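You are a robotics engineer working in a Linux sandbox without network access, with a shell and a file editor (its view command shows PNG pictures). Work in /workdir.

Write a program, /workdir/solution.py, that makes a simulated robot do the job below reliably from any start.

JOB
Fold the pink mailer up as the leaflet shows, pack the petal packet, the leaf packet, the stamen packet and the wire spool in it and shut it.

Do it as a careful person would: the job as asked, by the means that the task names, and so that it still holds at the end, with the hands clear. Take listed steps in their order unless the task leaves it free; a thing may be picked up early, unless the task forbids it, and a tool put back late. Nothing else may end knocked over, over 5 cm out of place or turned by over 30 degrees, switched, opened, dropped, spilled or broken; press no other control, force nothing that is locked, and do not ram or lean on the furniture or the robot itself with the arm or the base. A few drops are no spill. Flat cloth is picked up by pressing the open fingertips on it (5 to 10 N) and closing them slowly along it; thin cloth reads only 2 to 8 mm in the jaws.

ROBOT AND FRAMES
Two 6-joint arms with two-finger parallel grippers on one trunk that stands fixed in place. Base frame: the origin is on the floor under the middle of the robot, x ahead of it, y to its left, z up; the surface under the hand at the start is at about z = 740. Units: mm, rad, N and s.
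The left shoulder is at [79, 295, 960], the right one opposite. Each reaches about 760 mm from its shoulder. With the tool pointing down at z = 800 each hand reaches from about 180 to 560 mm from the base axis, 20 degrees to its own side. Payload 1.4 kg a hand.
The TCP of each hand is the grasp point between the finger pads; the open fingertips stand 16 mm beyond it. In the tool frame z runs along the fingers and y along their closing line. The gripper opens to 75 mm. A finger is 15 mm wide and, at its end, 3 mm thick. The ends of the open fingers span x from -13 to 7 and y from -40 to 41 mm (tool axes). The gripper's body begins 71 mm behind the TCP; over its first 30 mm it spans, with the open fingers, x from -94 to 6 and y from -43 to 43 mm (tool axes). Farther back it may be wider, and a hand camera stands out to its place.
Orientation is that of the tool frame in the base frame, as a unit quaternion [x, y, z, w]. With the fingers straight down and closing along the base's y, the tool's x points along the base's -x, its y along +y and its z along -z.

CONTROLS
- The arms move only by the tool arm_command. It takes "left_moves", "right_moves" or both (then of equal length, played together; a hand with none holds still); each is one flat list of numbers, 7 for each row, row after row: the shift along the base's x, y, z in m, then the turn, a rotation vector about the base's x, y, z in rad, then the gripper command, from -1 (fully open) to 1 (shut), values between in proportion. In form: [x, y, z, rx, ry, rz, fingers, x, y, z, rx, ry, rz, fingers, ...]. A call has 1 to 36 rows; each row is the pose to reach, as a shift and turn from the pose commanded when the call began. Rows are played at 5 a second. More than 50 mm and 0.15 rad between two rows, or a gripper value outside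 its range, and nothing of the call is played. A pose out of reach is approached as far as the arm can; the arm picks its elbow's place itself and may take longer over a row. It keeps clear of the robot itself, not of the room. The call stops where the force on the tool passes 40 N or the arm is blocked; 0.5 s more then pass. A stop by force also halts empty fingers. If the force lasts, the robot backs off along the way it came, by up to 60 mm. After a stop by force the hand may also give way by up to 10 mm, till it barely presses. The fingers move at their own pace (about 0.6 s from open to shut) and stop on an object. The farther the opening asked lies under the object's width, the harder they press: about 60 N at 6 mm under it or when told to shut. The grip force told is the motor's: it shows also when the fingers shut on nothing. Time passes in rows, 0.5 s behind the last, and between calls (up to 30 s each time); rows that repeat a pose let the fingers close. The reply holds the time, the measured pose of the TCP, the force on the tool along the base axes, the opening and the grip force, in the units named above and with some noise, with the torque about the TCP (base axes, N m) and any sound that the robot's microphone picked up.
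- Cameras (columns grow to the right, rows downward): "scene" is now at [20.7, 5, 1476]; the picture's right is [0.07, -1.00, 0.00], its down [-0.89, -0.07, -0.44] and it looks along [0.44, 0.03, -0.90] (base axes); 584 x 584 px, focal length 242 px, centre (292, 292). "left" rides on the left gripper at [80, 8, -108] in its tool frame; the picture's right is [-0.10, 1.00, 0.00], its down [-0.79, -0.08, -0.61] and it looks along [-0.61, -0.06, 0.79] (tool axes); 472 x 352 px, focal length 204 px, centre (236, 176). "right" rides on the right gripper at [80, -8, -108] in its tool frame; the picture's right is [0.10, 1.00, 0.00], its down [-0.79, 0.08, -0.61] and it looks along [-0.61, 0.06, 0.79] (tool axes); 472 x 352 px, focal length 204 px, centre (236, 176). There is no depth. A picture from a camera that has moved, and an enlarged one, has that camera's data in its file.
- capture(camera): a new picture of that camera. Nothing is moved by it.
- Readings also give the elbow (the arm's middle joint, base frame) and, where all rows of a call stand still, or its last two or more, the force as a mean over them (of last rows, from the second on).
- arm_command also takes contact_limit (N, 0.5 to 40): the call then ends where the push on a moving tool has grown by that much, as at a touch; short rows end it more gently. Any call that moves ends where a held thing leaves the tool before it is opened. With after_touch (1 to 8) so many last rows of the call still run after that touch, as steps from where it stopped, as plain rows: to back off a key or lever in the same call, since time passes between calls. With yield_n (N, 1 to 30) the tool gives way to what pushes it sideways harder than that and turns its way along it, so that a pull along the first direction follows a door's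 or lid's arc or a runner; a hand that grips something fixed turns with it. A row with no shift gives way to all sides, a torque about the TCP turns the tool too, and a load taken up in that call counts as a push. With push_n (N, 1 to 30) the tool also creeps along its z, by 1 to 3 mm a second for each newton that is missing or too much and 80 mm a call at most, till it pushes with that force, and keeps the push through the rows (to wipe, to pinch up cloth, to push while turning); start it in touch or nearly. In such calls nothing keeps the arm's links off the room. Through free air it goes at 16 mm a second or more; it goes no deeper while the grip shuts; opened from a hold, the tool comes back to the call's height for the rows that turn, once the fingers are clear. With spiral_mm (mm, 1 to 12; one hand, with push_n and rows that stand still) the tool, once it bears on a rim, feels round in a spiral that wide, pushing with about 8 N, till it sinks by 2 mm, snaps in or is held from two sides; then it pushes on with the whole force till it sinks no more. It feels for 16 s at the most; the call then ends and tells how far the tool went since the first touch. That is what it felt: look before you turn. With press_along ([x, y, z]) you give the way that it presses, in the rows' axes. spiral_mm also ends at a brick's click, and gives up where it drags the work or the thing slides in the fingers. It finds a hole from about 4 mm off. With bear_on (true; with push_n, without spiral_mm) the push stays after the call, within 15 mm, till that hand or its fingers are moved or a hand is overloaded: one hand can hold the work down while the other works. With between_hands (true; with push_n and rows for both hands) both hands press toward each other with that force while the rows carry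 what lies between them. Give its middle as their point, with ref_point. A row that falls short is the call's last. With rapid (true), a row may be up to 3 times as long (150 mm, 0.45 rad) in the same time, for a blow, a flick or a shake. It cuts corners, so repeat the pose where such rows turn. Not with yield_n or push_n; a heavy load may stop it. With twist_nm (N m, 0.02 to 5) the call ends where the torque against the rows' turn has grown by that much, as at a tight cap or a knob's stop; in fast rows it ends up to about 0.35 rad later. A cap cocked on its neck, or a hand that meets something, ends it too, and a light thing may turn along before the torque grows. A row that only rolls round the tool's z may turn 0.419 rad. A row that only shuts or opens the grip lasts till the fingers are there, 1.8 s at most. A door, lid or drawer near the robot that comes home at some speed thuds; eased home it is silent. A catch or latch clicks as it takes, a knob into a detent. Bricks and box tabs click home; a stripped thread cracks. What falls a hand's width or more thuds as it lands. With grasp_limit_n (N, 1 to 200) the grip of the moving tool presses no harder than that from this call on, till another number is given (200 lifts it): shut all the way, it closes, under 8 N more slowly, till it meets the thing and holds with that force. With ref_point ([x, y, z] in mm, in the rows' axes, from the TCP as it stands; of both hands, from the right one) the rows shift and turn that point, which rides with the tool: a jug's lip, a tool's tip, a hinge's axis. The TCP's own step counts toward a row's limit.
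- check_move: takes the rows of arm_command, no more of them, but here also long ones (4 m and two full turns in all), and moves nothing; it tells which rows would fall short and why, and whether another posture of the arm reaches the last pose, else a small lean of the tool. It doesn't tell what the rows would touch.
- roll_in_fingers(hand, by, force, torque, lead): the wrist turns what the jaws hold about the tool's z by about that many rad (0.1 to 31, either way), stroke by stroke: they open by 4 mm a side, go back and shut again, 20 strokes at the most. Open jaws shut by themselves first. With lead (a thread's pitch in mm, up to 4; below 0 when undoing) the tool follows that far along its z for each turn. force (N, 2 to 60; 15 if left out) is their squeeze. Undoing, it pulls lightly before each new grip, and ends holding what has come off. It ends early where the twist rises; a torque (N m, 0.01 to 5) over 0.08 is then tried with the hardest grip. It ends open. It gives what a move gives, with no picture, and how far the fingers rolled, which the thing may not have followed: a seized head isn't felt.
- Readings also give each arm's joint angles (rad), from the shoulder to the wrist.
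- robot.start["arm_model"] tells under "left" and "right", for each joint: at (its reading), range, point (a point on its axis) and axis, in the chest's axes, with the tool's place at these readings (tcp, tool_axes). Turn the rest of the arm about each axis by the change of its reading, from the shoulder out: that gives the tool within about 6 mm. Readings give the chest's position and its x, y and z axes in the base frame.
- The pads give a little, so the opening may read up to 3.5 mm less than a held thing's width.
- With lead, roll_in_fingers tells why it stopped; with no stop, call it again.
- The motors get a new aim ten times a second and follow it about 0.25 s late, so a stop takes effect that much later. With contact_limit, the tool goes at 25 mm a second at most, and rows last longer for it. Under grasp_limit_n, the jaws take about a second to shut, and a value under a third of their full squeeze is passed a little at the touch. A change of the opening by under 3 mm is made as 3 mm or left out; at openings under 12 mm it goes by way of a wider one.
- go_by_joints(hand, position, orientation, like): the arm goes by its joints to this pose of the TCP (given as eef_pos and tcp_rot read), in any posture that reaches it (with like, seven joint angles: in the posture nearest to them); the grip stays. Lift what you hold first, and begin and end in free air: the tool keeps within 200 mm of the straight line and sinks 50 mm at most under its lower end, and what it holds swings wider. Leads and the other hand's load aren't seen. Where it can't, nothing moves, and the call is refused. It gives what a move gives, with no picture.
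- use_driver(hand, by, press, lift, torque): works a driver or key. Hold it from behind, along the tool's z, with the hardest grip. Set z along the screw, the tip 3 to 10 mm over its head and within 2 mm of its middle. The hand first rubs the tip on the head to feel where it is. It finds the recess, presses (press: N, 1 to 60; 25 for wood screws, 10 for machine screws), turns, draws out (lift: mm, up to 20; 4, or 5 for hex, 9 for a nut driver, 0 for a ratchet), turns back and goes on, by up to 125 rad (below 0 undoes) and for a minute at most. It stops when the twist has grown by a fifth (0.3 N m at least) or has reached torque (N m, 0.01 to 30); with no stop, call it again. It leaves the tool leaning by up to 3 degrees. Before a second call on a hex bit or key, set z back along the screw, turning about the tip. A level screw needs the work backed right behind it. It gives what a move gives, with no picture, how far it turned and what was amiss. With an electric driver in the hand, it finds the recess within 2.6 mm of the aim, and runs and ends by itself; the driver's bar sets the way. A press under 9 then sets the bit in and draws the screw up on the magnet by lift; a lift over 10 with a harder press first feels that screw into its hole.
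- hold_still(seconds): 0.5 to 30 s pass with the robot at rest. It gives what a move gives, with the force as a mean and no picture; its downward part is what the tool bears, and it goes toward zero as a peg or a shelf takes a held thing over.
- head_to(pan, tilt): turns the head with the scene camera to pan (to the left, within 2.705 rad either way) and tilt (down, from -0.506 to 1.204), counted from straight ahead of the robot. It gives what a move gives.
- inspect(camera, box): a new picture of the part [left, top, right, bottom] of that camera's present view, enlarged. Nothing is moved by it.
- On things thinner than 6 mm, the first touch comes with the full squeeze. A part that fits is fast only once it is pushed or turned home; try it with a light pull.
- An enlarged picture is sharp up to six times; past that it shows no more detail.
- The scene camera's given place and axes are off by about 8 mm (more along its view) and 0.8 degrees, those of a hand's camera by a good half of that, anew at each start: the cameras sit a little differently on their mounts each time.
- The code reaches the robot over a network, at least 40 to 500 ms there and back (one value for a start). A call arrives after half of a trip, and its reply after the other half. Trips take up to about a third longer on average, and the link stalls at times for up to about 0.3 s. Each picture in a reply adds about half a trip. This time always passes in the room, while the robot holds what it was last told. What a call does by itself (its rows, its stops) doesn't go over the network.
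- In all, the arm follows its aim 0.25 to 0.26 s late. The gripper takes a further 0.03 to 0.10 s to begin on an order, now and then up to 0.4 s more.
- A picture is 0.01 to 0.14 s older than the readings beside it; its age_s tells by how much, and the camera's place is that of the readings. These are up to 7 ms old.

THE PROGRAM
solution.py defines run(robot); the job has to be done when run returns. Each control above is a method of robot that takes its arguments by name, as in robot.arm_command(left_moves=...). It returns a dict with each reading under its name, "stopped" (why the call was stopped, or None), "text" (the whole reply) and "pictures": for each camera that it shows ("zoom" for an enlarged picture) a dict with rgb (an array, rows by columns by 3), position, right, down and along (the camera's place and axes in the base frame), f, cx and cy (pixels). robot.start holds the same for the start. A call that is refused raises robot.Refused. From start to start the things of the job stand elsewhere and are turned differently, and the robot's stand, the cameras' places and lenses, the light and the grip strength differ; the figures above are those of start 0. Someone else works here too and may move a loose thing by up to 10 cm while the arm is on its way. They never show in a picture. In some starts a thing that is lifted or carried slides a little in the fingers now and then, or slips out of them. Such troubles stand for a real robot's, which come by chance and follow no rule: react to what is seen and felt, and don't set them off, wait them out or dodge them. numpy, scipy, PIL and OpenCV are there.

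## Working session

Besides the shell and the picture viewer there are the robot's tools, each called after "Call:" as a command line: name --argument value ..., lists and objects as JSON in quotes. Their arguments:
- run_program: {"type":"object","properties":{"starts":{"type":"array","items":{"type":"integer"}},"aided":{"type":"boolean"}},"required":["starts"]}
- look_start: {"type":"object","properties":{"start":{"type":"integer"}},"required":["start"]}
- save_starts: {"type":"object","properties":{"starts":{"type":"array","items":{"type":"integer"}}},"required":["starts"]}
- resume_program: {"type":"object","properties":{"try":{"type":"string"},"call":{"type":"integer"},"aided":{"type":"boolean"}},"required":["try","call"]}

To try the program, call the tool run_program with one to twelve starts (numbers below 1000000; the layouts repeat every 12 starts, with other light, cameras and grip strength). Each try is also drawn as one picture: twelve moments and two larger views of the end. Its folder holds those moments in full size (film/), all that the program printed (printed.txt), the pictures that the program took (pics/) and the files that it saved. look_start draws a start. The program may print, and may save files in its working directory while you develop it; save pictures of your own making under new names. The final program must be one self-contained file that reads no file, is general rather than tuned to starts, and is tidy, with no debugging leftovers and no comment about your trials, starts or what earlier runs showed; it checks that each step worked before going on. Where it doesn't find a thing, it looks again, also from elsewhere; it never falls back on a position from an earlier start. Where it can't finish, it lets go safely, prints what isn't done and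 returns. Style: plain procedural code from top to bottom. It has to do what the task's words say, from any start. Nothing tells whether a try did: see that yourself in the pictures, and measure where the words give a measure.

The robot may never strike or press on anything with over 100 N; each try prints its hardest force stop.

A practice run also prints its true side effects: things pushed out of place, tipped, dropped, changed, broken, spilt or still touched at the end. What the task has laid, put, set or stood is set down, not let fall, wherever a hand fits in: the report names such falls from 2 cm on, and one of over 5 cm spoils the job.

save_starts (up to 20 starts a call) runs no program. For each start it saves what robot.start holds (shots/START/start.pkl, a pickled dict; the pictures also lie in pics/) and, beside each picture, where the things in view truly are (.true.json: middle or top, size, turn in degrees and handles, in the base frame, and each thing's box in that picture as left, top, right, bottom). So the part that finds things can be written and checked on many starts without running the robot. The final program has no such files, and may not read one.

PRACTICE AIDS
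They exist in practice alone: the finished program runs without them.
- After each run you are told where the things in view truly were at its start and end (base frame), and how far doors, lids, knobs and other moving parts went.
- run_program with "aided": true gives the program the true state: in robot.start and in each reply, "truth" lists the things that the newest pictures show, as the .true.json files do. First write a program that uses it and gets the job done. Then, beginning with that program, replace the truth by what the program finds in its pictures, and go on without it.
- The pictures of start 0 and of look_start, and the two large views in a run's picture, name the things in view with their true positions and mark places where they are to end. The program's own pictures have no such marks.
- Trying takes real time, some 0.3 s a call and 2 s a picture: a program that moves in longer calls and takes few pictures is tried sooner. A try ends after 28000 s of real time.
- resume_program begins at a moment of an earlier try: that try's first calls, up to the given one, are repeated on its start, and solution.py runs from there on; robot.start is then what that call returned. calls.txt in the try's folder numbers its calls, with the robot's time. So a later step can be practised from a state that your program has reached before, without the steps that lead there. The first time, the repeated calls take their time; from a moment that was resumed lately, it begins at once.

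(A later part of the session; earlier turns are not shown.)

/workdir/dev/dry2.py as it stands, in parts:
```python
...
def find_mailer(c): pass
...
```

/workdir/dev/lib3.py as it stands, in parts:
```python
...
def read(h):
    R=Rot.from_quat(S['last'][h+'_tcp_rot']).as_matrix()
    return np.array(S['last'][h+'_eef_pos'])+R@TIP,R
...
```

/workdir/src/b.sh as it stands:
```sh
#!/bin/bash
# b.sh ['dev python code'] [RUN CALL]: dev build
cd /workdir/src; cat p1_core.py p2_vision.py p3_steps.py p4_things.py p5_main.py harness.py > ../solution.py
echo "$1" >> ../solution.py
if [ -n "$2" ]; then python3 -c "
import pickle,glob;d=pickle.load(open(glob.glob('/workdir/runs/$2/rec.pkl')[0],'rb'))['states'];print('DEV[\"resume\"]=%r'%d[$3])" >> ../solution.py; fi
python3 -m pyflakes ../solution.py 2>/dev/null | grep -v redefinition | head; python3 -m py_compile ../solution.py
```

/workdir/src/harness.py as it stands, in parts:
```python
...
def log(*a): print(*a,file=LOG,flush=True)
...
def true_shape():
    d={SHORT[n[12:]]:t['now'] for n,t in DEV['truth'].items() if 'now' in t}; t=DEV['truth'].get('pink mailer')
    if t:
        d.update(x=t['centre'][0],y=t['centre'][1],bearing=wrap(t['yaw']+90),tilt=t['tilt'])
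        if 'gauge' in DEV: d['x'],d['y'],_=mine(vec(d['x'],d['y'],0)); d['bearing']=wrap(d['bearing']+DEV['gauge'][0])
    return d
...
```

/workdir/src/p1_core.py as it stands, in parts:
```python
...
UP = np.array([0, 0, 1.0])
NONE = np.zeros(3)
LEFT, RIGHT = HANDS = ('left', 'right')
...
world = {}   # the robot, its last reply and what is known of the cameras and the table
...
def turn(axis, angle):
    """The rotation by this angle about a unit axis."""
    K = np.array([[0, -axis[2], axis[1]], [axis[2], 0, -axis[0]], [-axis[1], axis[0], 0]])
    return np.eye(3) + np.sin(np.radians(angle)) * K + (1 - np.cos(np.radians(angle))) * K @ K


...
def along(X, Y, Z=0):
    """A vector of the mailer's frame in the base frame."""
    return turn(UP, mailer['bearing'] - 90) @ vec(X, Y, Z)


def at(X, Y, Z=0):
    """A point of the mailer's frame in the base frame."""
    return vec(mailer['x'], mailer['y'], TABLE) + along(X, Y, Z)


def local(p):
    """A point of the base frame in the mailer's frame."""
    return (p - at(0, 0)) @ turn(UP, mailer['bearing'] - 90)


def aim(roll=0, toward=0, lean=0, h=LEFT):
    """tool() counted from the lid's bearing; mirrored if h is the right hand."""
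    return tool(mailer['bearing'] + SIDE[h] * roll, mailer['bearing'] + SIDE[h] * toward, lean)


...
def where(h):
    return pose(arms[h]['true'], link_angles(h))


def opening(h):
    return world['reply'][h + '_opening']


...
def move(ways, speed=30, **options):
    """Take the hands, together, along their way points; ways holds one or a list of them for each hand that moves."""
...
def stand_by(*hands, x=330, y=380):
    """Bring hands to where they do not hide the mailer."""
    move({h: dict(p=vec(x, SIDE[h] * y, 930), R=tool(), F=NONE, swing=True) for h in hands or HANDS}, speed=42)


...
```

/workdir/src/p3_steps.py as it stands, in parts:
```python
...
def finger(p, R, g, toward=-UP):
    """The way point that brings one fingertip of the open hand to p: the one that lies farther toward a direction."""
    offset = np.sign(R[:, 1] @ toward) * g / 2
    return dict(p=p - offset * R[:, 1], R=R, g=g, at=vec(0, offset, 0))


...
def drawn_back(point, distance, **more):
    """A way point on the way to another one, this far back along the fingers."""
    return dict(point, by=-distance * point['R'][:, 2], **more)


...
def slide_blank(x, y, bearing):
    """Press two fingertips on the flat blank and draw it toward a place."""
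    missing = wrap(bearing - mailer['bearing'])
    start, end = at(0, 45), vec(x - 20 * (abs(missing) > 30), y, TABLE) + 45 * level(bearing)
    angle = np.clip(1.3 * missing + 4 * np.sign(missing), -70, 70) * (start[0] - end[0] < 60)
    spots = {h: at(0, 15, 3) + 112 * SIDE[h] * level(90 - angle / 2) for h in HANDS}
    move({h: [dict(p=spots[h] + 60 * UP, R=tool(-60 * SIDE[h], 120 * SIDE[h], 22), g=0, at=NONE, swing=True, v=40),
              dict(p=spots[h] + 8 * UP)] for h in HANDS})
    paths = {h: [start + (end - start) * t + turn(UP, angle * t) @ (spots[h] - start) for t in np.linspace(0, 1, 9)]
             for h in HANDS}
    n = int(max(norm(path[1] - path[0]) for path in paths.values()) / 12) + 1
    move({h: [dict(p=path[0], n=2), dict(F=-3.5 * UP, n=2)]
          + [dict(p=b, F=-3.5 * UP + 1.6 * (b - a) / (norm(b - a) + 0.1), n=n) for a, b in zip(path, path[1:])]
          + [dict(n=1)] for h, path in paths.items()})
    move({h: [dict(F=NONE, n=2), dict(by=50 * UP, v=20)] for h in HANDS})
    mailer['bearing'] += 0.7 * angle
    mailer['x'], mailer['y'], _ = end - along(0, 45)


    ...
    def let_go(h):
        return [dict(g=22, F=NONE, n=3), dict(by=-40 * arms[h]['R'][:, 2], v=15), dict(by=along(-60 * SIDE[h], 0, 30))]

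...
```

```bash
cd /workdir; awk '/STEP fold_front/{f=1} f' runs/043_start6/log.txt | grep -vE "take_panel|carry:2|get_under|wait \| $|let_go|fold_ear:12|things" | cut -c1-170 | head -120
```

```text
STEP fold_front
  #206 pin_floor:2 r(-1,27,10) e(-1,1,4) g0 f2 | 
  #207 pin_floor:4 r(-4,27,7) e(-4,1,6) g0 f21 | F=13
  #208 fold_front:13 l(-60,-43,84) e(-0,-2,-1) g75 f7 | F=81
  #209 fold_front:14 l(-62,-123,26) e(-2,2,1) g54 f3 | F=39
  #210 fold_front:18 l(-64,-12,41) e(-4,8,8) g0 f6 | F=130
  #212 fold_front:20 l(-60,-106,113) e(-0,0,-2) g0 f2 r(0,26,85) e(0,0,-6) g0 f2 | F=77
LOOK #214 t=402 F=77 x=437 y=35 b=-57 u0.001 | ERR  
STEP raise_back
  #217 raise_back:10 l(-16,-57,135) e(-1,-0,-0) g2 f6 | F=70 y=39 tilt=20
  #218 raise_back:12 l(-14,-58,132) e(1,-2,-3) g2 f4 | x=389 y=53 b=-43
  #219 raise_back:14 r(142,168,41) e(-2,3,-0) g75 f3 | 
  #220 raise_back:15 r(62,161,42) e(0,1,-0) g75 f4 | F=72 x=394
  #221 raise_back:16 l(-15,-54,25) e(-0,2,-0) g2 f2 | F=96 RW=4 x=396 y=50 b=-41 tilt=6
  #222 raise_back:19 l(-15,-53,3) e(0,3,-1) g56 f19 | F=76 K=9 RW=12 lid=2 tilt=0
  #223 raise_back:21 r(62,26,104) e(2,13,1) g75 f7 | K=96 RW=17 lid=-4
  #225 raise_back:23 r(146,87,106) e(1,0,-2) g75 f4 | K=49 RW=6
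  #226 raise_back:24 l(-15,-55,87) e(0,-1,-1) g56 f2 | 
LOOK #228 t=455 F=77 K=49 lid=3 LW=-4 RW=9 x=394 y=49 b=-41 u0.000 | ERR lid+7 
STEP fold_back
  #229 fold_back:10 r(7,125,56) e(2,-2,-5) g0 f7 l(-196,-8,4) e(2,2,2) g52 f24 | lid=1
  #230 fold_back:15 r(7,-8,66) e(2,0,-0) g0 f7 | K=135 lid=4
  #231 wait | Lbe=-2
  #232 fold_back:17 r(6,86,51) e(1,0,1) g0 f2 | Rbe=-1 K=73 lid=1
  #233 fold_back:18 r(6,11,40) e(1,5,14) g0 f14 | Rbe=-9 K=142 Lbe=-9
  #234 wait | Rbe=-26 K=148 Lbe=-26
  #235 fold_back:20 r(6,7,34) e(1,1,9) g0 f14 | Rbe=-29 Lbe=-29
  #236 wait | F=71 Rbe=-55 K=155 Lbe=-55 lid=-1
  #237 fold_back:22 r(65,127,82) e(-0,2,-2) g0 f2 | Rbe=-27 K=93 Lbe=-27
  #238 fold_back:23 l(-206,-10,79) e(2,0,-3) g52 f5 | 
LOOK #240 t=503 F=75 K=88 lid=6 LW=-1 RW=8 x=390 y=53 b=-41 u0.011 | ERR F+5 Rbe+27 K-5 Lbe+27 lid+6 x-5 y+2 
STEP fold_ears right
  #244 carry:4 l(-37,-56,25) e(0,1,-0) g2 f11 | F=88 K=88 x=423 y=3 b=-1 tilt=0
  #246 fold_ear:15 r(67,-36,29) e(-0,-7,-3) g0 f5 | Rfe=152
  #248 fold_ear:17 r(165,-37,60) e(0,-3,-3) g0 f3 | Rfe=88
  #250 fold_ear:15 r(56,41,45) e(-11,10,13) g0 f4 | Rbe=18
  #252 fold_ear:17 r(165,13,61) e(0,-1,-1) g0 f4 | 
  #253 fold_ears:6 l(-85,-60,95) e(1,1,0) g56 f3 | F=77
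LOOK #255 t=562 F=76 K=86 lid=3 LW=2 Rfe=90 Rbe=21 RW=6 x=424 y=3 u0.002 | ERR Lbe+27 
STEP fold_ears right
  #259 carry:4 l(-36,-52,31) e(2,5,5) g2 f14 | F=87 x=428 y=1 tilt=0
  #261 fold_ear:15 r(60,40,42) e(-6,8,9) g0 f5 | Rbe=148 K=77
  #263 fold_ear:17 r(166,15,61) e(2,-0,-3) g0 f4 | Rbe=84
  #264 fold_ears:6 l(-88,-63,94) e(-0,2,-1) g55 f3 | F=77
LOOK #266 t=600 F=76 K=75 lid=6 LW=4 Rfe=90 Rbe=86 RW=8 x=428 y=1 u0.001 | ERR Lbe+27 lid+6 
STEP fold_ears left
  #270 carry:4 r(35,-53,29) e(-1,4,3) g2 f13 | F=87 x=427 y=0 tilt=0
  #272 fold_ear:15 l(-69,-37,30) e(-2,-7,-2) g0 f5 | Lfe=148
  #274 fold_ear:17 l(-163,-32,61) e(1,2,-1) g0 f3 | Lfe=86
  #276 fold_ear:15 l(-57,45,45) e(9,6,9) g0 f3 | K=65 Lbe=146
  #277 wait | Lbe=143
  #278 fold_ear:17 l(-165,19,66) e(-1,-3,-2) g0 f4 | Lbe=83
  #279 fold_ears:6 r(85,-64,93) e(0,0,-2) g55 f3 | F=77
LOOK #281 t=657 F=77 K=67 lid=6 Lfe=88 Lbe=84 LW=4 Rfe=91 Rbe=86 RW=7 x=427 y=-1 u0.000 | ERR LW+4 lid+6 
STEP right_lid right
  #285 carry:4 l(-35,-46,31) e(0,11,5) g2 f12 | F=87 x=423 b=-20 tilt=0
  #288 right_lid:9 r(107,83,124) e(-0,5,0) g2 f5 | K=83 RW=-27 lid=-5
  #289 right_lid:11 r(110,77,125) e(1,2,-1) g2 f5 | RW=-12 lid=-3
  #290 right_lid:12 r(171,96,167) e(1,1,0) g50 f6 | 
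  #292 carry:4 l(-32,-58,30) e(4,-0,5) g2 f16 | F=89 lid=-1 x=421 b=-1 tilt=0
  #293 right_lid:14 l(-90,-61,94) e(-1,-1,-1) g56 f3 | F=77
LOOK #295 t=702 F=76 K=84 Lfe=88 Lbe=84 LW=-3 Rfe=91 Rbe=86 RW=-14 x=420 y=-3 b=-1 u0.000 | ERR  
STEP raise_side right
  #299 carry:4 l(-35,-54,29) e(3,3,3) g2 f12 | F=87 x=425 y=-1 tilt=0
  #300 raise_side:12 r(232,-7,43) e(1,1,-0) g75 f6 l(-46,-60,33) e(-1,1,-0) g2 f3 | LO=6 y=3 tilt=6
  #301 raise_side:15 r(181,-10,41) e(-0,-2,-3) g75 f6 | 
  #302 raise_side:16 l(-38,-56,29) e(2,5,4) g2 f15 | RO=6 RS=3 RI=2 LO=1 x=427 y=1 tilt=0
  #303 raise_side:18 r(76,-9,131) e(0,-1,-1) g75 f5 | RO=89 RS=6 RI=4 Rbe=89
  #305 raise_side:20 r(196,-7,122) e(0,1,4) g75 f5 | RO=47 RS=1 RI=1
  #306 raise_side:21 l(-89,-65,95) e(0,-2,-0) g56 f4 | F=77
LOOK #308 t=744 F=76 K=84 Lfe=88 Lbe=84 RO=48 RI=2 Rfe=91 Rbe=86 RW=-14 x=427 u0.000 | ERR  
STEP fold_side right
  #312 carry:4 l(-38,-53,29) e(1,4,3) g2 f12 | F=87 x=426 y=2 tilt=0
  #313 fold_side:23 r(205,-11,47) e(-0,-2,-3) g52 f2 l(-38,-56,29) e(1,5,4) g2 f18 | Rbe=84
  #315 fold_side:27 r(74,-7,64) e(-4,2,2) g52 f4 | RO=90 RS=80 RI=17 Rbe=90
  #317 fold_side:28 r(89,-7,32) e(-3,1,3) g26 f4 | RS=88 RI=75
  #319 fold_side:29 r(92,-9,31) e(-3,-1,-3) g9 f6 | RS=71 RI=109 y=0
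  #321 fold_side:33 r(91,-12,10) e(-4,-4,-16) g9 f10 | 
  #323 fold_side:35 r(95,-48,83) e(-0,0,-0) g40 f4 | RI=106
  #325 fold_side:36 l(-88,-64,94) e(0,0,-1) g56 f3 | RS=73
  #328 press_side:2 r(92,-18,73) e(-1,2,3) g16 f2 | 
  NOTE 329 ['heard: click, click']
  #329 press_side:4 r(93,-20,66) e(0,0,1) g16 f32 | RS=80 RI=99 K=88
  #330 press_side:5 r(94,-21,113) e(1,-1,-2) g16 f2 | 
LOOK #332 t=811 F=90 K=90 lid=-1 Lfe=88 Lbe=84 LW=-2 RO=90 RS=81 RI=99 Rfe=90 Rbe=90 RW=-12 x=426 u0.000 | ERR  
STEP raise_side left
  #336 carry:4 r(32,-54,30) e(-2,3,5) g2 f16 | y=2
  #337 raise_side:12 l(-233,-6,43) e(-2,2,-0) g75 f3 r(41,-60,34) e(1,0,1) g2 f4 | y=0 tilt=7
  #338 raise_side:15 l(-183,-10,41) e(-2,-2,-3) g75 f5 | 
  #339 raise_side:16 r(31,-56,31) e(-5,4,6) g2 f16 | LO=6 LS=3 LI=2 x=425 y=3 tilt=1
  #340 raise_side:18 l(-76,-9,130) e(-1,-1,-2) g75 f6 | LO=90 LS=6 LI=5
  #342 raise_side:20 l(-196,-5,120) e(-0,3,2) g75 f6 | LS=1 LI=1
  #343 raise_side:21 r(85,-63,95) e(0,-0,-0) g56 f2 | 
LOOK #345 t=852 F=90 K=90 lid=-1 LO=48 LS=1 LI=1 Lfe=89 Lbe=87 LW=-2 RO=90 RS=81 RI=99 Rfe=90 Rbe=90 RW=-14 x=424 y=3 u0.000 | ERR Lbe+5 
STEP fold_side left
  #349 carry:4 r(33,-56,30) e(-2,2,5) g2 f14 | y=1
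  #350 fold_side:23 l(-208,-13,47) e(0,-3,-2) g52 f3 r(34,-56,31) e(-3,3,6) g2 f19 | 
  #352 fold_side:27 l(-81,-8,60) e(0,2,-1) g52 f3 | Lfe=89 LO=88 LS=91 Lbe=89 LI=11
  #354 fold_side:28 l(-89,-4,32) e(2,4,3) g27 f5 | LS=98 LI=61
  #356 fold_side:29 l(-95,-6,33) e(0,2,-1) g9 f7 | LO=90 LS=69 LI=111
  NOTE 358 ['stopped in row 20 (left hand): the arm was blocked; the commanded pose is now the measured one']
  #358 fold_side:33 l(-93,-15,6) e(2,-7,-20) g9 f1 | 
SETBACK stopped in row 20 (left hand): the arm was blocked; the commanded pose is now the measured one
LOOK #370 t=912 F=90 K=90 lid=-1 LO=92 LS=45 LI=60 Lfe=89 Lbe=87 LW=-3 RO=90 RS=81 RI=99 Rfe=90 Rbe=90 RW=-14 x=421 y=3 b=1 u0.000 | ERR LS-25 LI-47 
STEP fold_side left
  #374 carry:4 r(33,-56,31) e(-2,1,6) g2 f14 | x=421
  #375 fold_side:23 l(-84,-21,61) e(-2,-6,9) g52 f16 r(34,-56,31) e(-3,2,6) g2 f19 | LO=50 LS=60 Lbe=85 LI=59
  #377 fold_side:27 l(-81,-14,59) e(-6,1,10) g52 f10 | 
  #379 fold_side:28 l(-118,-10,31) e(-27,-2,2) g27 f10 | Lfe=64 LO=0 LS=73 Lbe=80 LI=64
  NOTE 381 ['stopped in row 8 (left hand): the held thing left the tool; the commanded pose is now the measured one']
  #381 fold_side:29 l(-102,-2,42) e(-7,6,8) g0 f1 | Lfe=83 LO=11 Lbe=83 LI=76
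SETBACK stopped in row 8 (left hand): the held thing left the tool; the commanded pose is now the measured one
LOOK #393 t=961 F=90 K=90 lid=1 LO=20 LS=56 LI=58 Lfe=88 Lbe=85 LW=-2 RO=90 RS=81 RI=99 Rfe=90 Rbe=90 RW=-11 x=421 y=1 u0.000 | ERR LO+4 LI-5 
STEP raise_side left
  #397 carry:4 r(35,-57,32) e(-1,0,6) g2 f16 | x=420
  #398 raise_side:12 l(-232,-8,44) e(-1,0,1) g75 f5 r(42,-60,35) e(1,-2,2) g2 f3 | y=0 tilt=7
  #399 raise_side:15 l(-182,-11,41) e(-1,-3,-4) g75 f6 | 
  #400 raise_side:16 r(34,-55,33) e(-3,2,7) g2 f18 | x=423 y=2 tilt=0
  #401 raise_side:18 l(-74,-11,131) e(1,-3,-1) g75 f5 | 
  #403 raise_side:20 l(-196,-6,121) e(-1,2,2) g75 f5 | 
```

```bash
cd /workdir; grep -B9 -A3 "could not be gripped" runs/043_start6/log.txt | cut -c1-200
cd src; python3 - <<'E'
def sub(f,a,b):
    s=open(f).read(); assert s.count(a)==1,(f,a,s.count(a)); open(f,'w').write(s.replace(a,b))
sub('p3_steps.py',"np.clip(1.3 * missing + 4 * np.sign(missing), -70, 70)","np.clip(2.3 * missing, -75, 75)")
sub('p3_steps.py',"mailer['bearing'] += 0.7 * angle","mailer['bearing'] += 0.42 * angle")
E
cat > /workdir/dev/x1.py <<'E'
def fold_front():
    def rolled(angle, g, X=70):
        R = turn(along(-1, 0), angle - 2.3) @ aim(90)
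        return dict(finger(at(X, -50, 3), R, g, along(0, 1)), n=1)
    def F(): return '%.0f/g%.0f/%.0fN'%(true_shape()['front'],opening(RIGHT),world['reply']['right_finger_force'])
    trials=[('old',0,15,10,0),('G15',0,15,15,0),('pos',0.2,15,0,0),('lat',0,15,10,4),('outer',-.4,15,10,0),('G20P22',0,22,18,0),('poslat',0.2,15,0,4),('G15lat',0.2,15,14,4),('old',0,15,10,0)]
    k=int(world['reply']['time_s']*10)%len(trials)
    for name,share,P,G,A in trials[k:]+trials[:k]:
        try:
            start=rolled(0,75)
            move({RIGHT:[drawn_back(start,50,swing=True,n=0,F=NONE),drawn_back(start,4,v=20,n=0)]})
            move({RIGHT:[dict(start,at=share*start['at'],n=2),dict(F=-P*UP,n=4),dict(n=1),dict(rolled(0,70),at=share*start['at'],g=0 if G else 64,F=along(0,A,-P),n=6 if G else 4)]},grasp_limit_n=G or 200)
            a=F(); y=local(where(RIGHT)[0])[1]; g=opening(RIGHT)
            move({RIGHT:[dict(rolled(angle,g),g=0 if G else gg) for angle,gg in ((5,61),(10,61),(15,58))]})
            b=F()
            move({RIGHT:[dict(by=along(0,-7,2),g=75,F=NONE,n=4),dict(by=along(0,15,50))]})
            log('TRIAL',name,'y%.0f'%y,a,b,'rest %.0f'%true_shape()['front'])
            p=at(60,-108,3)
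            move({RIGHT:[dict(p=p+40*UP,R=aim(90),g=0,at=NONE),dict(p=p,v=15),dict(F=-3*UP,n=3),dict(F=NONE,n=1),dict(by=50*UP)]},grasp_limit_n=200)
            stand_by(); find_mailer([])
        except Setback as e: log('TRIAL',name,e); let_go()
    raise Quit
E
./b.sh "$(cat /workdir/dev/x1.py)"
```

```text
STEP park leaf packet
  #97 take_thing:7 l(-338,15,48) e(-2,-0,2) g64 f7 | 
  hand sees le (594,254,129) | true le(598,257,8,-51)
  #99 take_thing:7 l(-338,23,58) e(-2,8,12) g64 f2 | 
  hand sees le (595,254,128) | true le(598,257,8,-51)
  #101 take_thing:7 l(-337,12,40) e(0,-3,-6) g64 f8 | 
  hand sees le (594,255,128) | true le(598,257,8,-51)
  #103 take_thing:7 l(-341,22,58) e(-3,8,12) g64 f2 | 
  hand sees le (595,254,129) | true le(598,257,8,-51)
SETBACK the leaf packet could not be gripped
  #105 let_go:7 l(-338,12,44) e(2,-10,-14) g75 f3 | 
  #106 let_go:8 l(-343,-6,120) e(6,-10,-20) g75 f5 | 
  #108 let_go:14 l(-345,0,161) e(-1,6,11) g75 f1 | 
```

Call:
run_program --starts '[1,8,9,11]' --aided true

```text
start 1: the program ran to its end; ended at 380 s after 204 calls; force stops 0; side effects: none; picture: runs/044_start1/film.png
truly, at the start (base frame, mm): pink mailer middle [392.0, 17.0, 741.0], turned -173.0 degrees; petal packet middle [461.0, 209.0, 749.0], turned -44.0 degrees; pink mailer inside top [392.0, 13.0, 743.0], turned -173.0 degrees; leaf packet middle [343.0, 247.0, 748.0], turned 144.0 degrees; stamen packet middle [327.0, -395.0, 748.0], turned -92.0 degrees; wire spool middle [249.0, -177.0, 748.0], turned -5.0 degrees; pink mailer lid middle [412.0, -157.0, 741.0], turned to -0.0 degrees (shut 90.0, open 0.0); pink mailer tuck flap middle [422.0, -239.0, 741.0], turned to -0.0 degrees (shut 90.0, open 0.0); pink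 mailer right lid wing middle [303.0, -170.0, 741.0], turned to 0.0 degrees (shut 90.0, open 0.0); pink mailer back wall middle [402.0, -71.0, 741.0], turned to -0.0 degrees (shut 90.0, open 0.0); pink mailer right back ear middle [283.0, -83.0, 741.0], turned to 0.0 degrees (shut 90.0, open 0.0); pink mailer left lid wing middle [522.0, -144.0, 741.0], turned to 0.0 degrees (shut 90.0, open 0.0); pink mailer right front ear middle [263.0, 89.0, 741.0], turned to -0.0 degrees (shut 90.0, open 0.0); pink mailer front wall middle [382.0, 104.0, 741.0], turned to 0.0 degrees (shut 90.0, open 0.0); pink mailer left back ear middle [521.0, -55.0, 741.0], turned to 0.0 degrees (shut 90.0, open 0.0); pink mailer right outer wall middle [263.0, 2.0, 741.0], turned to -0.0 degrees (shut 90.0, open 0.0)
truly, at the end (base frame, mm): pink mailer middle [417.0, 31.0, 742.0], turned -149.0 degrees; petal packet middle [488.0, 447.0, 749.0], turned -1.0 degrees; pink mailer inside top [419.0, 27.0, 743.0], turned -149.0 degrees; leaf packet middle [380.0, 446.0, 748.0], turned 179.0 degrees; stamen packet middle [358.0, -433.0, 748.0], turned 179.0 degrees; wire spool middle [472.0, -437.0, 748.0], turned 50.0 degrees; pink mailer right lid wing middle [414.0, -176.0, 742.0], turned to 0.2 degrees (shut 90.0, open 0.0); pink mailer left front ear middle [475.0, 167.0, 743.0], turned to 0.3 degrees (shut 90.0, open 0.0); pink mailer right back ear middle [360.0, -106.0, 742.0], turned to 0.3 degrees (shut 90.0, open 0.0); pink mailer front wall middle [372.0, 106.0, 743.0], turned to 2.4 degrees (shut 90.0, open 0.0); pink mailer tuck flap middle [551.0, -189.0, 742.0], turned to 0.0 degrees (shut 90.0, open 0.0); pink mailer lid middle [508.0, -118.0, 742.0], turned to 0.0 degrees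 (shut 90.0, open 0.0); pink mailer right inner wall middle [247.0, -73.0, 742.0], turned to -0.1 degrees (shut 90.0, open 0.0); pink mailer right wall top middle [276.0, -55.0, 742.0], turned to -0.1 degrees (shut 90.0, open 0.0); pink mailer left outer wall middle [528.0, 98.0, 742.0], turned to 0.1 degrees (shut 90.0, open 0.0); pink mailer left wall top middle [558.0, 116.0, 742.0], turned to -0.0 degrees (shut 90.0, open 0.0)
truly, parts that move: pink mailer lid turns from 90 (shut) to 0 (open) degrees: -0 at the start, -0 to -0 on the way, 0 at the end; pink mailer tuck flap turns from 90 (shut) to 0 (open) degrees: -0 at the start, -0 to -0 on the way, 0 at the end; pink mailer right lid wing turns from 90 (shut) to 0 (open) degrees: 0 at the start, 0 to 0.2 on the way, 0.2 at the end; pink mailer back wall turns from 90 (shut) to 0 (open) degrees: -0 at the start, -0.2 to -0 on the way, -0.2 at the end; pink mailer right back ear turns from 90 (shut) to 0 (open) degrees: 0 at the start, 0 to 0.3 on the way, 0.3 at the end; pink mailer left lid wing turns from 90 (shut) to 0 (open) degrees: 0 at the start, 0 to 0.2 on the way, 0.2 at the end; pink mailer right front ear turns from 90 (shut) to 0 (open) degrees: -0 at the start, -0 to 0.4 on the way, 0.4 at the end; pink mailer front wall turns from 90 (shut) to 0 (open) degrees: 0 at the start, 0 to 18 on the way, 2.4 at the end

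start 8: the program ran to its end; ended at 330 s after 171 calls; force stops 0; side effects: none; picture: runs/044_start8/film.png
truly, at the start (base frame, mm): pink mailer middle [336.0, -20.0, 741.0], turned -173.0 degrees; petal packet middle [299.0, 227.0, 749.0], turned -92.0 degrees; pink mailer inside top [337.0, -24.0, 743.0], turned -173.0 degrees; leaf packet middle [505.0, 178.0, 748.0], turned -134.0 degrees; stamen packet middle [447.0, -442.0, 748.0], turned -155.0 degrees; wire spool middle [223.0, -444.0, 748.0], turned 158.0 degrees; pink mailer lid middle [357.0, -193.0, 741.0], turned to -0.0 degrees (shut 90.0, open 0.0); pink mailer tuck flap middle [367.0, -275.0, 741.0], turned to -0.0 degrees (shut 90.0, open 0.0); pink mailer right lid wing middle [248.0, -207.0, 741.0], turned to 0.0 degrees (shut 90.0, open 0.0); pink mailer back wall middle [347.0, -108.0, 741.0], turned to -0.0 degrees (shut 90.0, open 0.0); pink mailer right back ear middle [227.0, -121.0, 741.0], turned to 0.0 degrees (shut 90.0, open 0.0); pink mailer right front ear middle [207.0, 52.0, 741.0], turned to -0.0 degrees (shut 90.0, open 0.0); pink mailer front wall middle [326.0, 67.0, 741.0], turned to 0.0 degrees (shut 90.0, open 0.0); pink mailer left lid wing middle [467.0, -180.0, 741.0], turned to 0.0 degrees (shut 90.0, open 0.0); pink mailer right outer wall middle [207.0, -36.0, 741.0], turned to -0.0 degrees (shut 90.0, open 0.0); pink mailer right wall top middle [172.0, -40.0, 741.0], turned to -0.0 degrees (shut 90.0, open 0.0)
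truly, at the end (base frame, mm): pink mailer middle [411.0, 33.0, 742.0], turned -146.0 degrees; petal packet middle [358.0, 446.0, 749.0], turned -179.0 degrees; pink mailer inside top [413.0, 30.0, 743.0], turned -146.0 degrees; leaf packet middle [464.0, 453.0, 748.0], turned -179.0 degrees; stamen packet middle [447.0, -442.0, 748.0], turned -155.0 degrees; wire spool middle [223.0, -444.0, 748.0], turned 158.0 degrees; pink mailer right lid wing middle [416.0, -173.0, 742.0], turned to 0.3 degrees (shut 90.0, open 0.0); pink mailer left front ear middle [463.0, 172.0, 743.0], turned to 0.2 degrees (shut 90.0, open 0.0); pink mailer right back ear middle [359.0, -105.0, 742.0], turned to 0.3 degrees (shut 90.0, open 0.0); pink mailer front wall middle [362.0, 106.0, 743.0], turned to 2.1 degrees (shut 90.0, open 0.0); pink mailer tuck flap middle [553.0, -181.0, 742.0], turned to 0.0 degrees (shut 90.0, open 0.0); pink mailer lid middle [507.0, -112.0, 742.0], turned to 0.0 degrees (shut 90.0, open 0.0); pink mailer right inner wall middle [245.0, -77.0, 742.0], turned to -0.1 degrees (shut 90.0, open 0.0); pink mailer right wall top middle [273.0, -58.0, 742.0], turned to -0.1 degrees (shut 90.0, open 0.0); pink mailer left outer wall middle [519.0, 105.0, 742.0], turned to 0.1 degrees (shut 90.0, open 0.0); pink mailer left wall top middle [548.0, 124.0, 742.0], turned to -0.1 degrees (shut 90.0, open 0.0)
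truly, parts that move: pink mailer lid turns from 90 (shut) to 0 (open) degrees: -0 at the start, -0 to 0.1 on the way, 0 at the end; pink mailer tuck flap turns from 90 (shut) to 0 (open) degrees: -0 at the start, -0 to -0 on the way, 0 at the end; pink mailer right lid wing turns from 90 (shut) to 0 (open) degrees: 0 at the start, 0 to 0.4 on the way, 0.3 at the end; pink mailer back wall turns from 90 (shut) to 0 (open) degrees: -0 at the start, -0.4 to -0 on the way, -0.4 at the end; pink mailer right back ear turns from 90 (shut) to 0 (open) degrees: 0 at the start, 0 to 0.3 on the way, 0.3 at the end; pink mailer right front ear turns from 90 (shut) to 0 (open) degrees: -0 at the start, -0 to 0.5 on the way, 0.5 at the end; pink mailer front wall turns from 90 (shut) to 0 (open) degrees: 0 at the start, -0.1 to 17.3 on the way, 2.1 at the end; pink mailer left lid wing turns from 90 (shut) to 0 (open) degrees: 0 at the start, 0 to 0.4 on the way, 0.4 at the end

start 9: the program ran to its end; ended at 420 s after 203 calls; force stops 0; side effects: none; picture: runs/044_start9/film.png
truly, at the start (base frame, mm): pink mailer middle [390.0, -11.0, 741.0], turned -133.0 degrees; petal packet middle [468.0, 311.0, 749.0], turned 5.0 degrees; pink mailer inside top [393.0, -13.0, 743.0], turned -133.0 degrees; leaf packet middle [357.0, 245.0, 748.0], turned 74.0 degrees; stamen packet middle [286.0, -356.0, 748.0], turned 32.0 degrees; wire spool middle [362.0, -353.0, 748.0], turned 48.0 degrees; pink mailer front wall middle [325.0, 49.0, 741.0], turned to 0.0 degrees (shut 90.0, open 0.0); pink mailer right wall top middle [278.0, -132.0, 741.0], turned to 0.0 degrees (shut 90.0, open 0.0); pink mailer right outer wall middle [302.0, -106.0,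 741.0], turned to -0.0 degrees (shut 90.0, open 0.0); pink mailer right inner wall middle [255.0, -157.0, 741.0], turned to 0.0 degrees (shut 90.0, open 0.0); pink mailer left front ear middle [407.0, 136.0, 741.0], turned to -0.0 degrees (shut 90.0, open 0.0); pink mailer right back ear middle [372.0, -158.0, 741.0], turned to 0.0 degrees (shut 90.0, open 0.0); pink mailer right front ear middle [245.0, -40.0, 741.0], turned to -0.0 degrees (shut 90.0, open 0.0); pink mailer left outer wall middle [478.0, 85.0, 741.0], turned to -0.0 degrees (shut 90.0, open 0.0); pink mailer right lid wing middle [443.0, -210.0, 741.0], turned to 0.0 degrees (shut 90.0, open 0.0); pink mailer left wall top middle [502.0, 110.0, 741.0], turned to 0.0 degrees (shut 90.0, open 0.0)
truly, at the end (base frame, mm): pink mailer middle [415.0, 3.0, 742.0], turned -157.0 degrees; petal packet middle [360.0, 441.0, 749.0], turned 0.0 degrees; pink mailer inside top [417.0, -1.0, 743.0], turned -157.0 degrees; leaf packet middle [463.0, 444.0, 748.0], turned 0.0 degrees; stamen packet middle [364.0, -440.0, 748.0], turned 0.0 degrees; wire spool middle [471.0, -440.0, 748.0], turned 77.0 degrees; pink mailer right lid wing middle [383.0, -202.0, 742.0], turned to 0.1 degrees (shut 90.0, open 0.0); pink mailer tuck flap middle [517.0, -233.0, 742.0], turned to 0.0 degrees (shut 90.0, open 0.0); pink mailer right back ear middle [339.0, -124.0, 742.0], turned to 0.2 degrees (shut 90.0, open 0.0); pink mailer lid middle [484.0, -157.0, 742.0], turned to 0.0 degrees (shut 90.0, open 0.0); pink mailer left front ear middle [491.0, 130.0, 743.0], turned to 0.2 degrees (shut 90.0, open 0.0); pink mailer front wall middle [380.0, 83.0, 743.0], turned to 2.8 degrees (shut 90.0, open 0.0); pink mailer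 right inner wall middle [232.0, -76.0, 743.0], turned to -0.1 degrees (shut 90.0, open 0.0); pink mailer right wall top middle [264.0, -63.0, 742.0], turned to -0.2 degrees (shut 90.0, open 0.0); pink mailer back wall middle [450.0, -78.0, 742.0], turned to -0.1 degrees (shut 90.0, open 0.0); pink mailer right outer wall middle [296.0, -49.0, 742.0], turned to 0.8 degrees (shut 90.0, open 0.0)
truly, parts that move: pink mailer front wall turns from 90 (shut) to 0 (open) degrees: 0 at the start, 0 to 17.5 on the way, 2.8 at the end; pink mailer right wall top turns from 90 (shut) to 0 (open) degrees: 0 at the start, -0.2 to 0 on the way, -0.2 at the end; pink mailer right outer wall turns from 90 (shut) to 0 (open) degrees: -0 at the start, -0 to 0.8 on the way, 0.8 at the end; pink mailer right inner wall turns from 90 (shut) to 0 (open) degrees: 0 at the start, -0.1 to 0 on the way, -0.1 at the end; pink mailer left front ear turns from 90 (shut) to 0 (open) degrees: -0 at the start, -0 to 0.2 on the way, 0.2 at the end; pink mailer right back ear turns from 90 (shut) to 0 (open) degrees: 0 at the start, 0 to 0.2 on the way, 0.2 at the end; pink mailer right front ear turns from 90 (shut) to 0 (open) degrees: -0 at the start, -0 to 0.2 on the way, 0.2 at the end; pink mailer left outer wall turns from 90 (shut) to 0 (open) degrees: -0 at the start, -0 to 0.2 on the way, 0.1 at the end

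start 11: the program ran to its end; ended at 412 s after 215 calls; force stops 0; side effects: none; picture: runs/044_start11/film.png
truly, at the start (base frame, mm): pink mailer middle [376.0, -20.0, 741.0], turned -168.0 degrees; petal packet middle [261.0, 221.0, 749.0], turned -69.0 degrees; pink mailer inside top [377.0, -23.0, 743.0], turned -168.0 degrees; leaf packet middle [398.0, 224.0, 748.0], turned 54.0 degrees; stamen packet middle [590.0, -398.0, 748.0], turned -154.0 degrees; wire spool middle [343.0, -364.0, 748.0], turned -127.0 degrees; pink mailer front wall middle [357.0, 66.0, 741.0], turned to 0.0 degrees (shut 90.0, open 0.0); pink mailer right front ear middle [240.0, 40.0, 741.0], turned to -0.0 degrees (shut 90.0, open 0.0); pink mailer right back ear middle [277.0, -130.0, 741.0], turned to 0.0 degrees (shut 90.0, open 0.0); pink mailer right lid wing middle [305.0, -214.0, 741.0], turned to 0.0 degrees (shut 90.0, open 0.0); pink mailer left front ear middle [475.0, 91.0, 741.0], turned to -0.0 degrees (shut 90.0, open 0.0); pink mailer back wall middle [395.0, -106.0, 741.0], turned to -0.0 degrees (shut 90.0, open 0.0); pink mailer lid middle [413.0, -190.0, 741.0], turned to -0.0 degrees (shut 90.0, open 0.0); pink mailer right outer wall middle [249.0, -47.0, 741.0], turned to -0.0 degrees (shut 90.0, open 0.0); pink mailer right wall top middle [215.0, -55.0, 741.0], turned to -0.0 degrees (shut 90.0, open 0.0); pink mailer right inner wall middle [181.0, -62.0, 741.0], turned to -0.0 degrees (shut 90.0, open 0.0)
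truly, at the end (base frame, mm): pink mailer middle [431.0, 14.0, 742.0], turned -152.0 degrees; petal packet middle [498.0, 448.0, 749.0], turned 1.0 degrees; pink mailer inside top [433.0, 10.0, 743.0], turned -152.0 degrees; leaf packet middle [389.0, 446.0, 748.0], turned -1.0 degrees; stamen packet middle [488.0, -435.0, 748.0], turned 179.0 degrees; wire spool middle [386.0, -431.0, 748.0], turned -97.0 degrees; pink mailer right lid wing middle [415.0, -192.0, 742.0], turned to 0.3 degrees (shut 90.0, open 0.0); pink mailer tuck flap middle [551.0, -214.0, 742.0], turned to 0.0 degrees (shut 90.0, open 0.0); pink mailer right back ear middle [365.0, -119.0, 742.0], turned to 0.2 degrees (shut 90.0, open 0.0); pink mailer left front ear middle [496.0, 146.0, 743.0], turned to 0.3 degrees (shut 90.0, open 0.0); pink mailer lid middle [512.0, -140.0, 742.0], turned to 0.0 degrees (shut 90.0, open 0.0); pink mailer front wall middle [390.0, 91.0, 743.0], turned to 2.0 degrees (shut 90.0, open 0.0); pink mailer right inner wall middle [255.0, -80.0, 742.0], turned to -0.1 degrees (shut 90.0, open 0.0); pink mailer right wall top middle [285.0, -64.0, 742.0], turned to -0.1 degrees (shut 90.0, open 0.0); pink mailer right outer wall middle [316.0, -47.0, 742.0], turned to 0.1 degrees (shut 90.0, open 0.0); pink mailer back wall middle [472.0, -64.0, 742.0], turned to -0.2 degrees (shut 90.0, open 0.0)
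truly, parts that move: pink mailer front wall turns from 90 (shut) to 0 (open) degrees: 0 at the start, -0.1 to 16.9 on the way, 2 at the end; pink mailer right front ear turns from 90 (shut) to 0 (open) degrees: -0 at the start, -0 to 0.2 on the way, 0.2 at the end; pink mailer right back ear turns from 90 (shut) to 0 (open) degrees: 0 at the start, 0 to 0.2 on the way, 0.2 at the end; pink mailer right lid wing turns from 90 (shut) to 0 (open) degrees: 0 at the start, 0 to 0.3 on the way, 0.3 at the end; pink mailer left front ear turns from 90 (shut) to 0 (open) degrees: -0 at the start, -0 to 0.3 on the way, 0.3 at the end; pink mailer back wall turns from 90 (shut) to 0 (open) degrees: -0 at the start, -0.2 to -0 on the way, -0.2 at the end; pink mailer lid turns from 90 (shut) to 0 (open) degrees: -0 at the start, -0 to -0 on the way, 0 at the end; pink mailer right outer wall turns from 90 (shut) to 0 (open) degrees: -0 at the start, -0 to 0.3 on the way, 0.1 at the end
```

```bash
cd /workdir; for s in 1 8 9 11; do echo == $s; grep -E "^TRIAL|CRASH|SETBACK" runs/044_start$s/log.txt | cut -c1-110; grep -E "^LOOK|STEP slide" runs/044_start$s/log.txt | awk '/slide/{f=1} f' | grep LOOK | head -6 | cut -d' ' -f4-6 | tr '\n' ';'; echo; done
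```

```text
== 1
TRIAL old y-88 0/g69/8N 16/g66/9N rest 0
TRIAL G15 y-87 0/g68/10N 0/g60/0N rest 0
TRIAL pos y-88 1/g66/13N 16/g60/11N rest 1
TRIAL lat y-89 0/g69/10N 16/g69/7N rest 1
TRIAL outer y-88 1/g69/8N 17/g66/9N rest 2
TRIAL G20P22 y-89 2/g68/15N 17/g68/16N rest 2
TRIAL poslat y-89 2/g66/10N 15/g60/8N rest 3
TRIAL G15lat y-89 3/g68/13N 18/g67/9N rest 2
TRIAL old y-88 2/g68/12N 16/g67/9N rest 3
x=401 y=32 b=-57;
== 8
TRIAL old y-88 0/g68/9N 0/g53/0N rest 0
TRIAL G15 y-88 0/g68/13N 16/g67/10N rest 0
TRIAL pos y-90 1/g66/12N 16/g60/10N rest 1
TRIAL lat y-89 1/g69/7N 16/g64/10N rest 2
TRIAL outer y-89 1/g66/7N 2/g42/0N rest 2
TRIAL G20P22 y-89 1/g68/15N 16/g66/11N rest 2
TRIAL poslat y-90 2/g66/12N 15/g60/12N rest 2
TRIAL G15lat y-89 2/g68/13N 16/g68/10N rest 2
TRIAL old y-88 2/g69/10N 17/g69/7N rest 2
x=397 y=31 b=-56;
== 9
TRIAL G15 y-90 0/g66/13N 16/g66/10N rest 0
TRIAL pos y-90 0/g66/13N 16/g59/7N rest 0
TRIAL lat y-92 1/g67/7N 13/g62/7N rest 1
TRIAL outer y-92 1/g66/8N 17/g63/6N rest 1
TRIAL G20P22 y-91 1/g67/16N 18/g66/16N rest 2
TRIAL poslat y-91 2/g65/8N 14/g60/10N rest 3
TRIAL G15lat y-91 3/g66/14N 16/g60/11N rest 3
TRIAL old y-90 2/g67/8N 16/g64/9N rest 3
TRIAL old y-90 2/g67/6N 17/g64/9N rest 3
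x=396 y=33 b=-65;
== 11
TRIAL old y-89 0/g67/7N 0/g45/0N rest 0
TRIAL G15 y-90 0/g65/10N 0/g49/0N rest 0
TRIAL pos y-89 0/g65/7N 16/g60/10N rest 0
TRIAL lat y-90 0/g67/10N 14/g63/8N rest 0
TRIAL outer y-89 0/g68/8N 0/g53/0N rest 0
TRIAL G20P22 y-90 0/g67/16N 16/g60/16N rest 1
TRIAL poslat y-91 1/g65/10N 13/g59/10N rest 2
TRIAL G15lat y-89 2/g66/14N 16/g64/11N rest 2
TRIAL old y-89 2/g66/7N 17/g63/6N rest 2
x=385 y=20 b=-58;x=391 y=32 b=-61;
```

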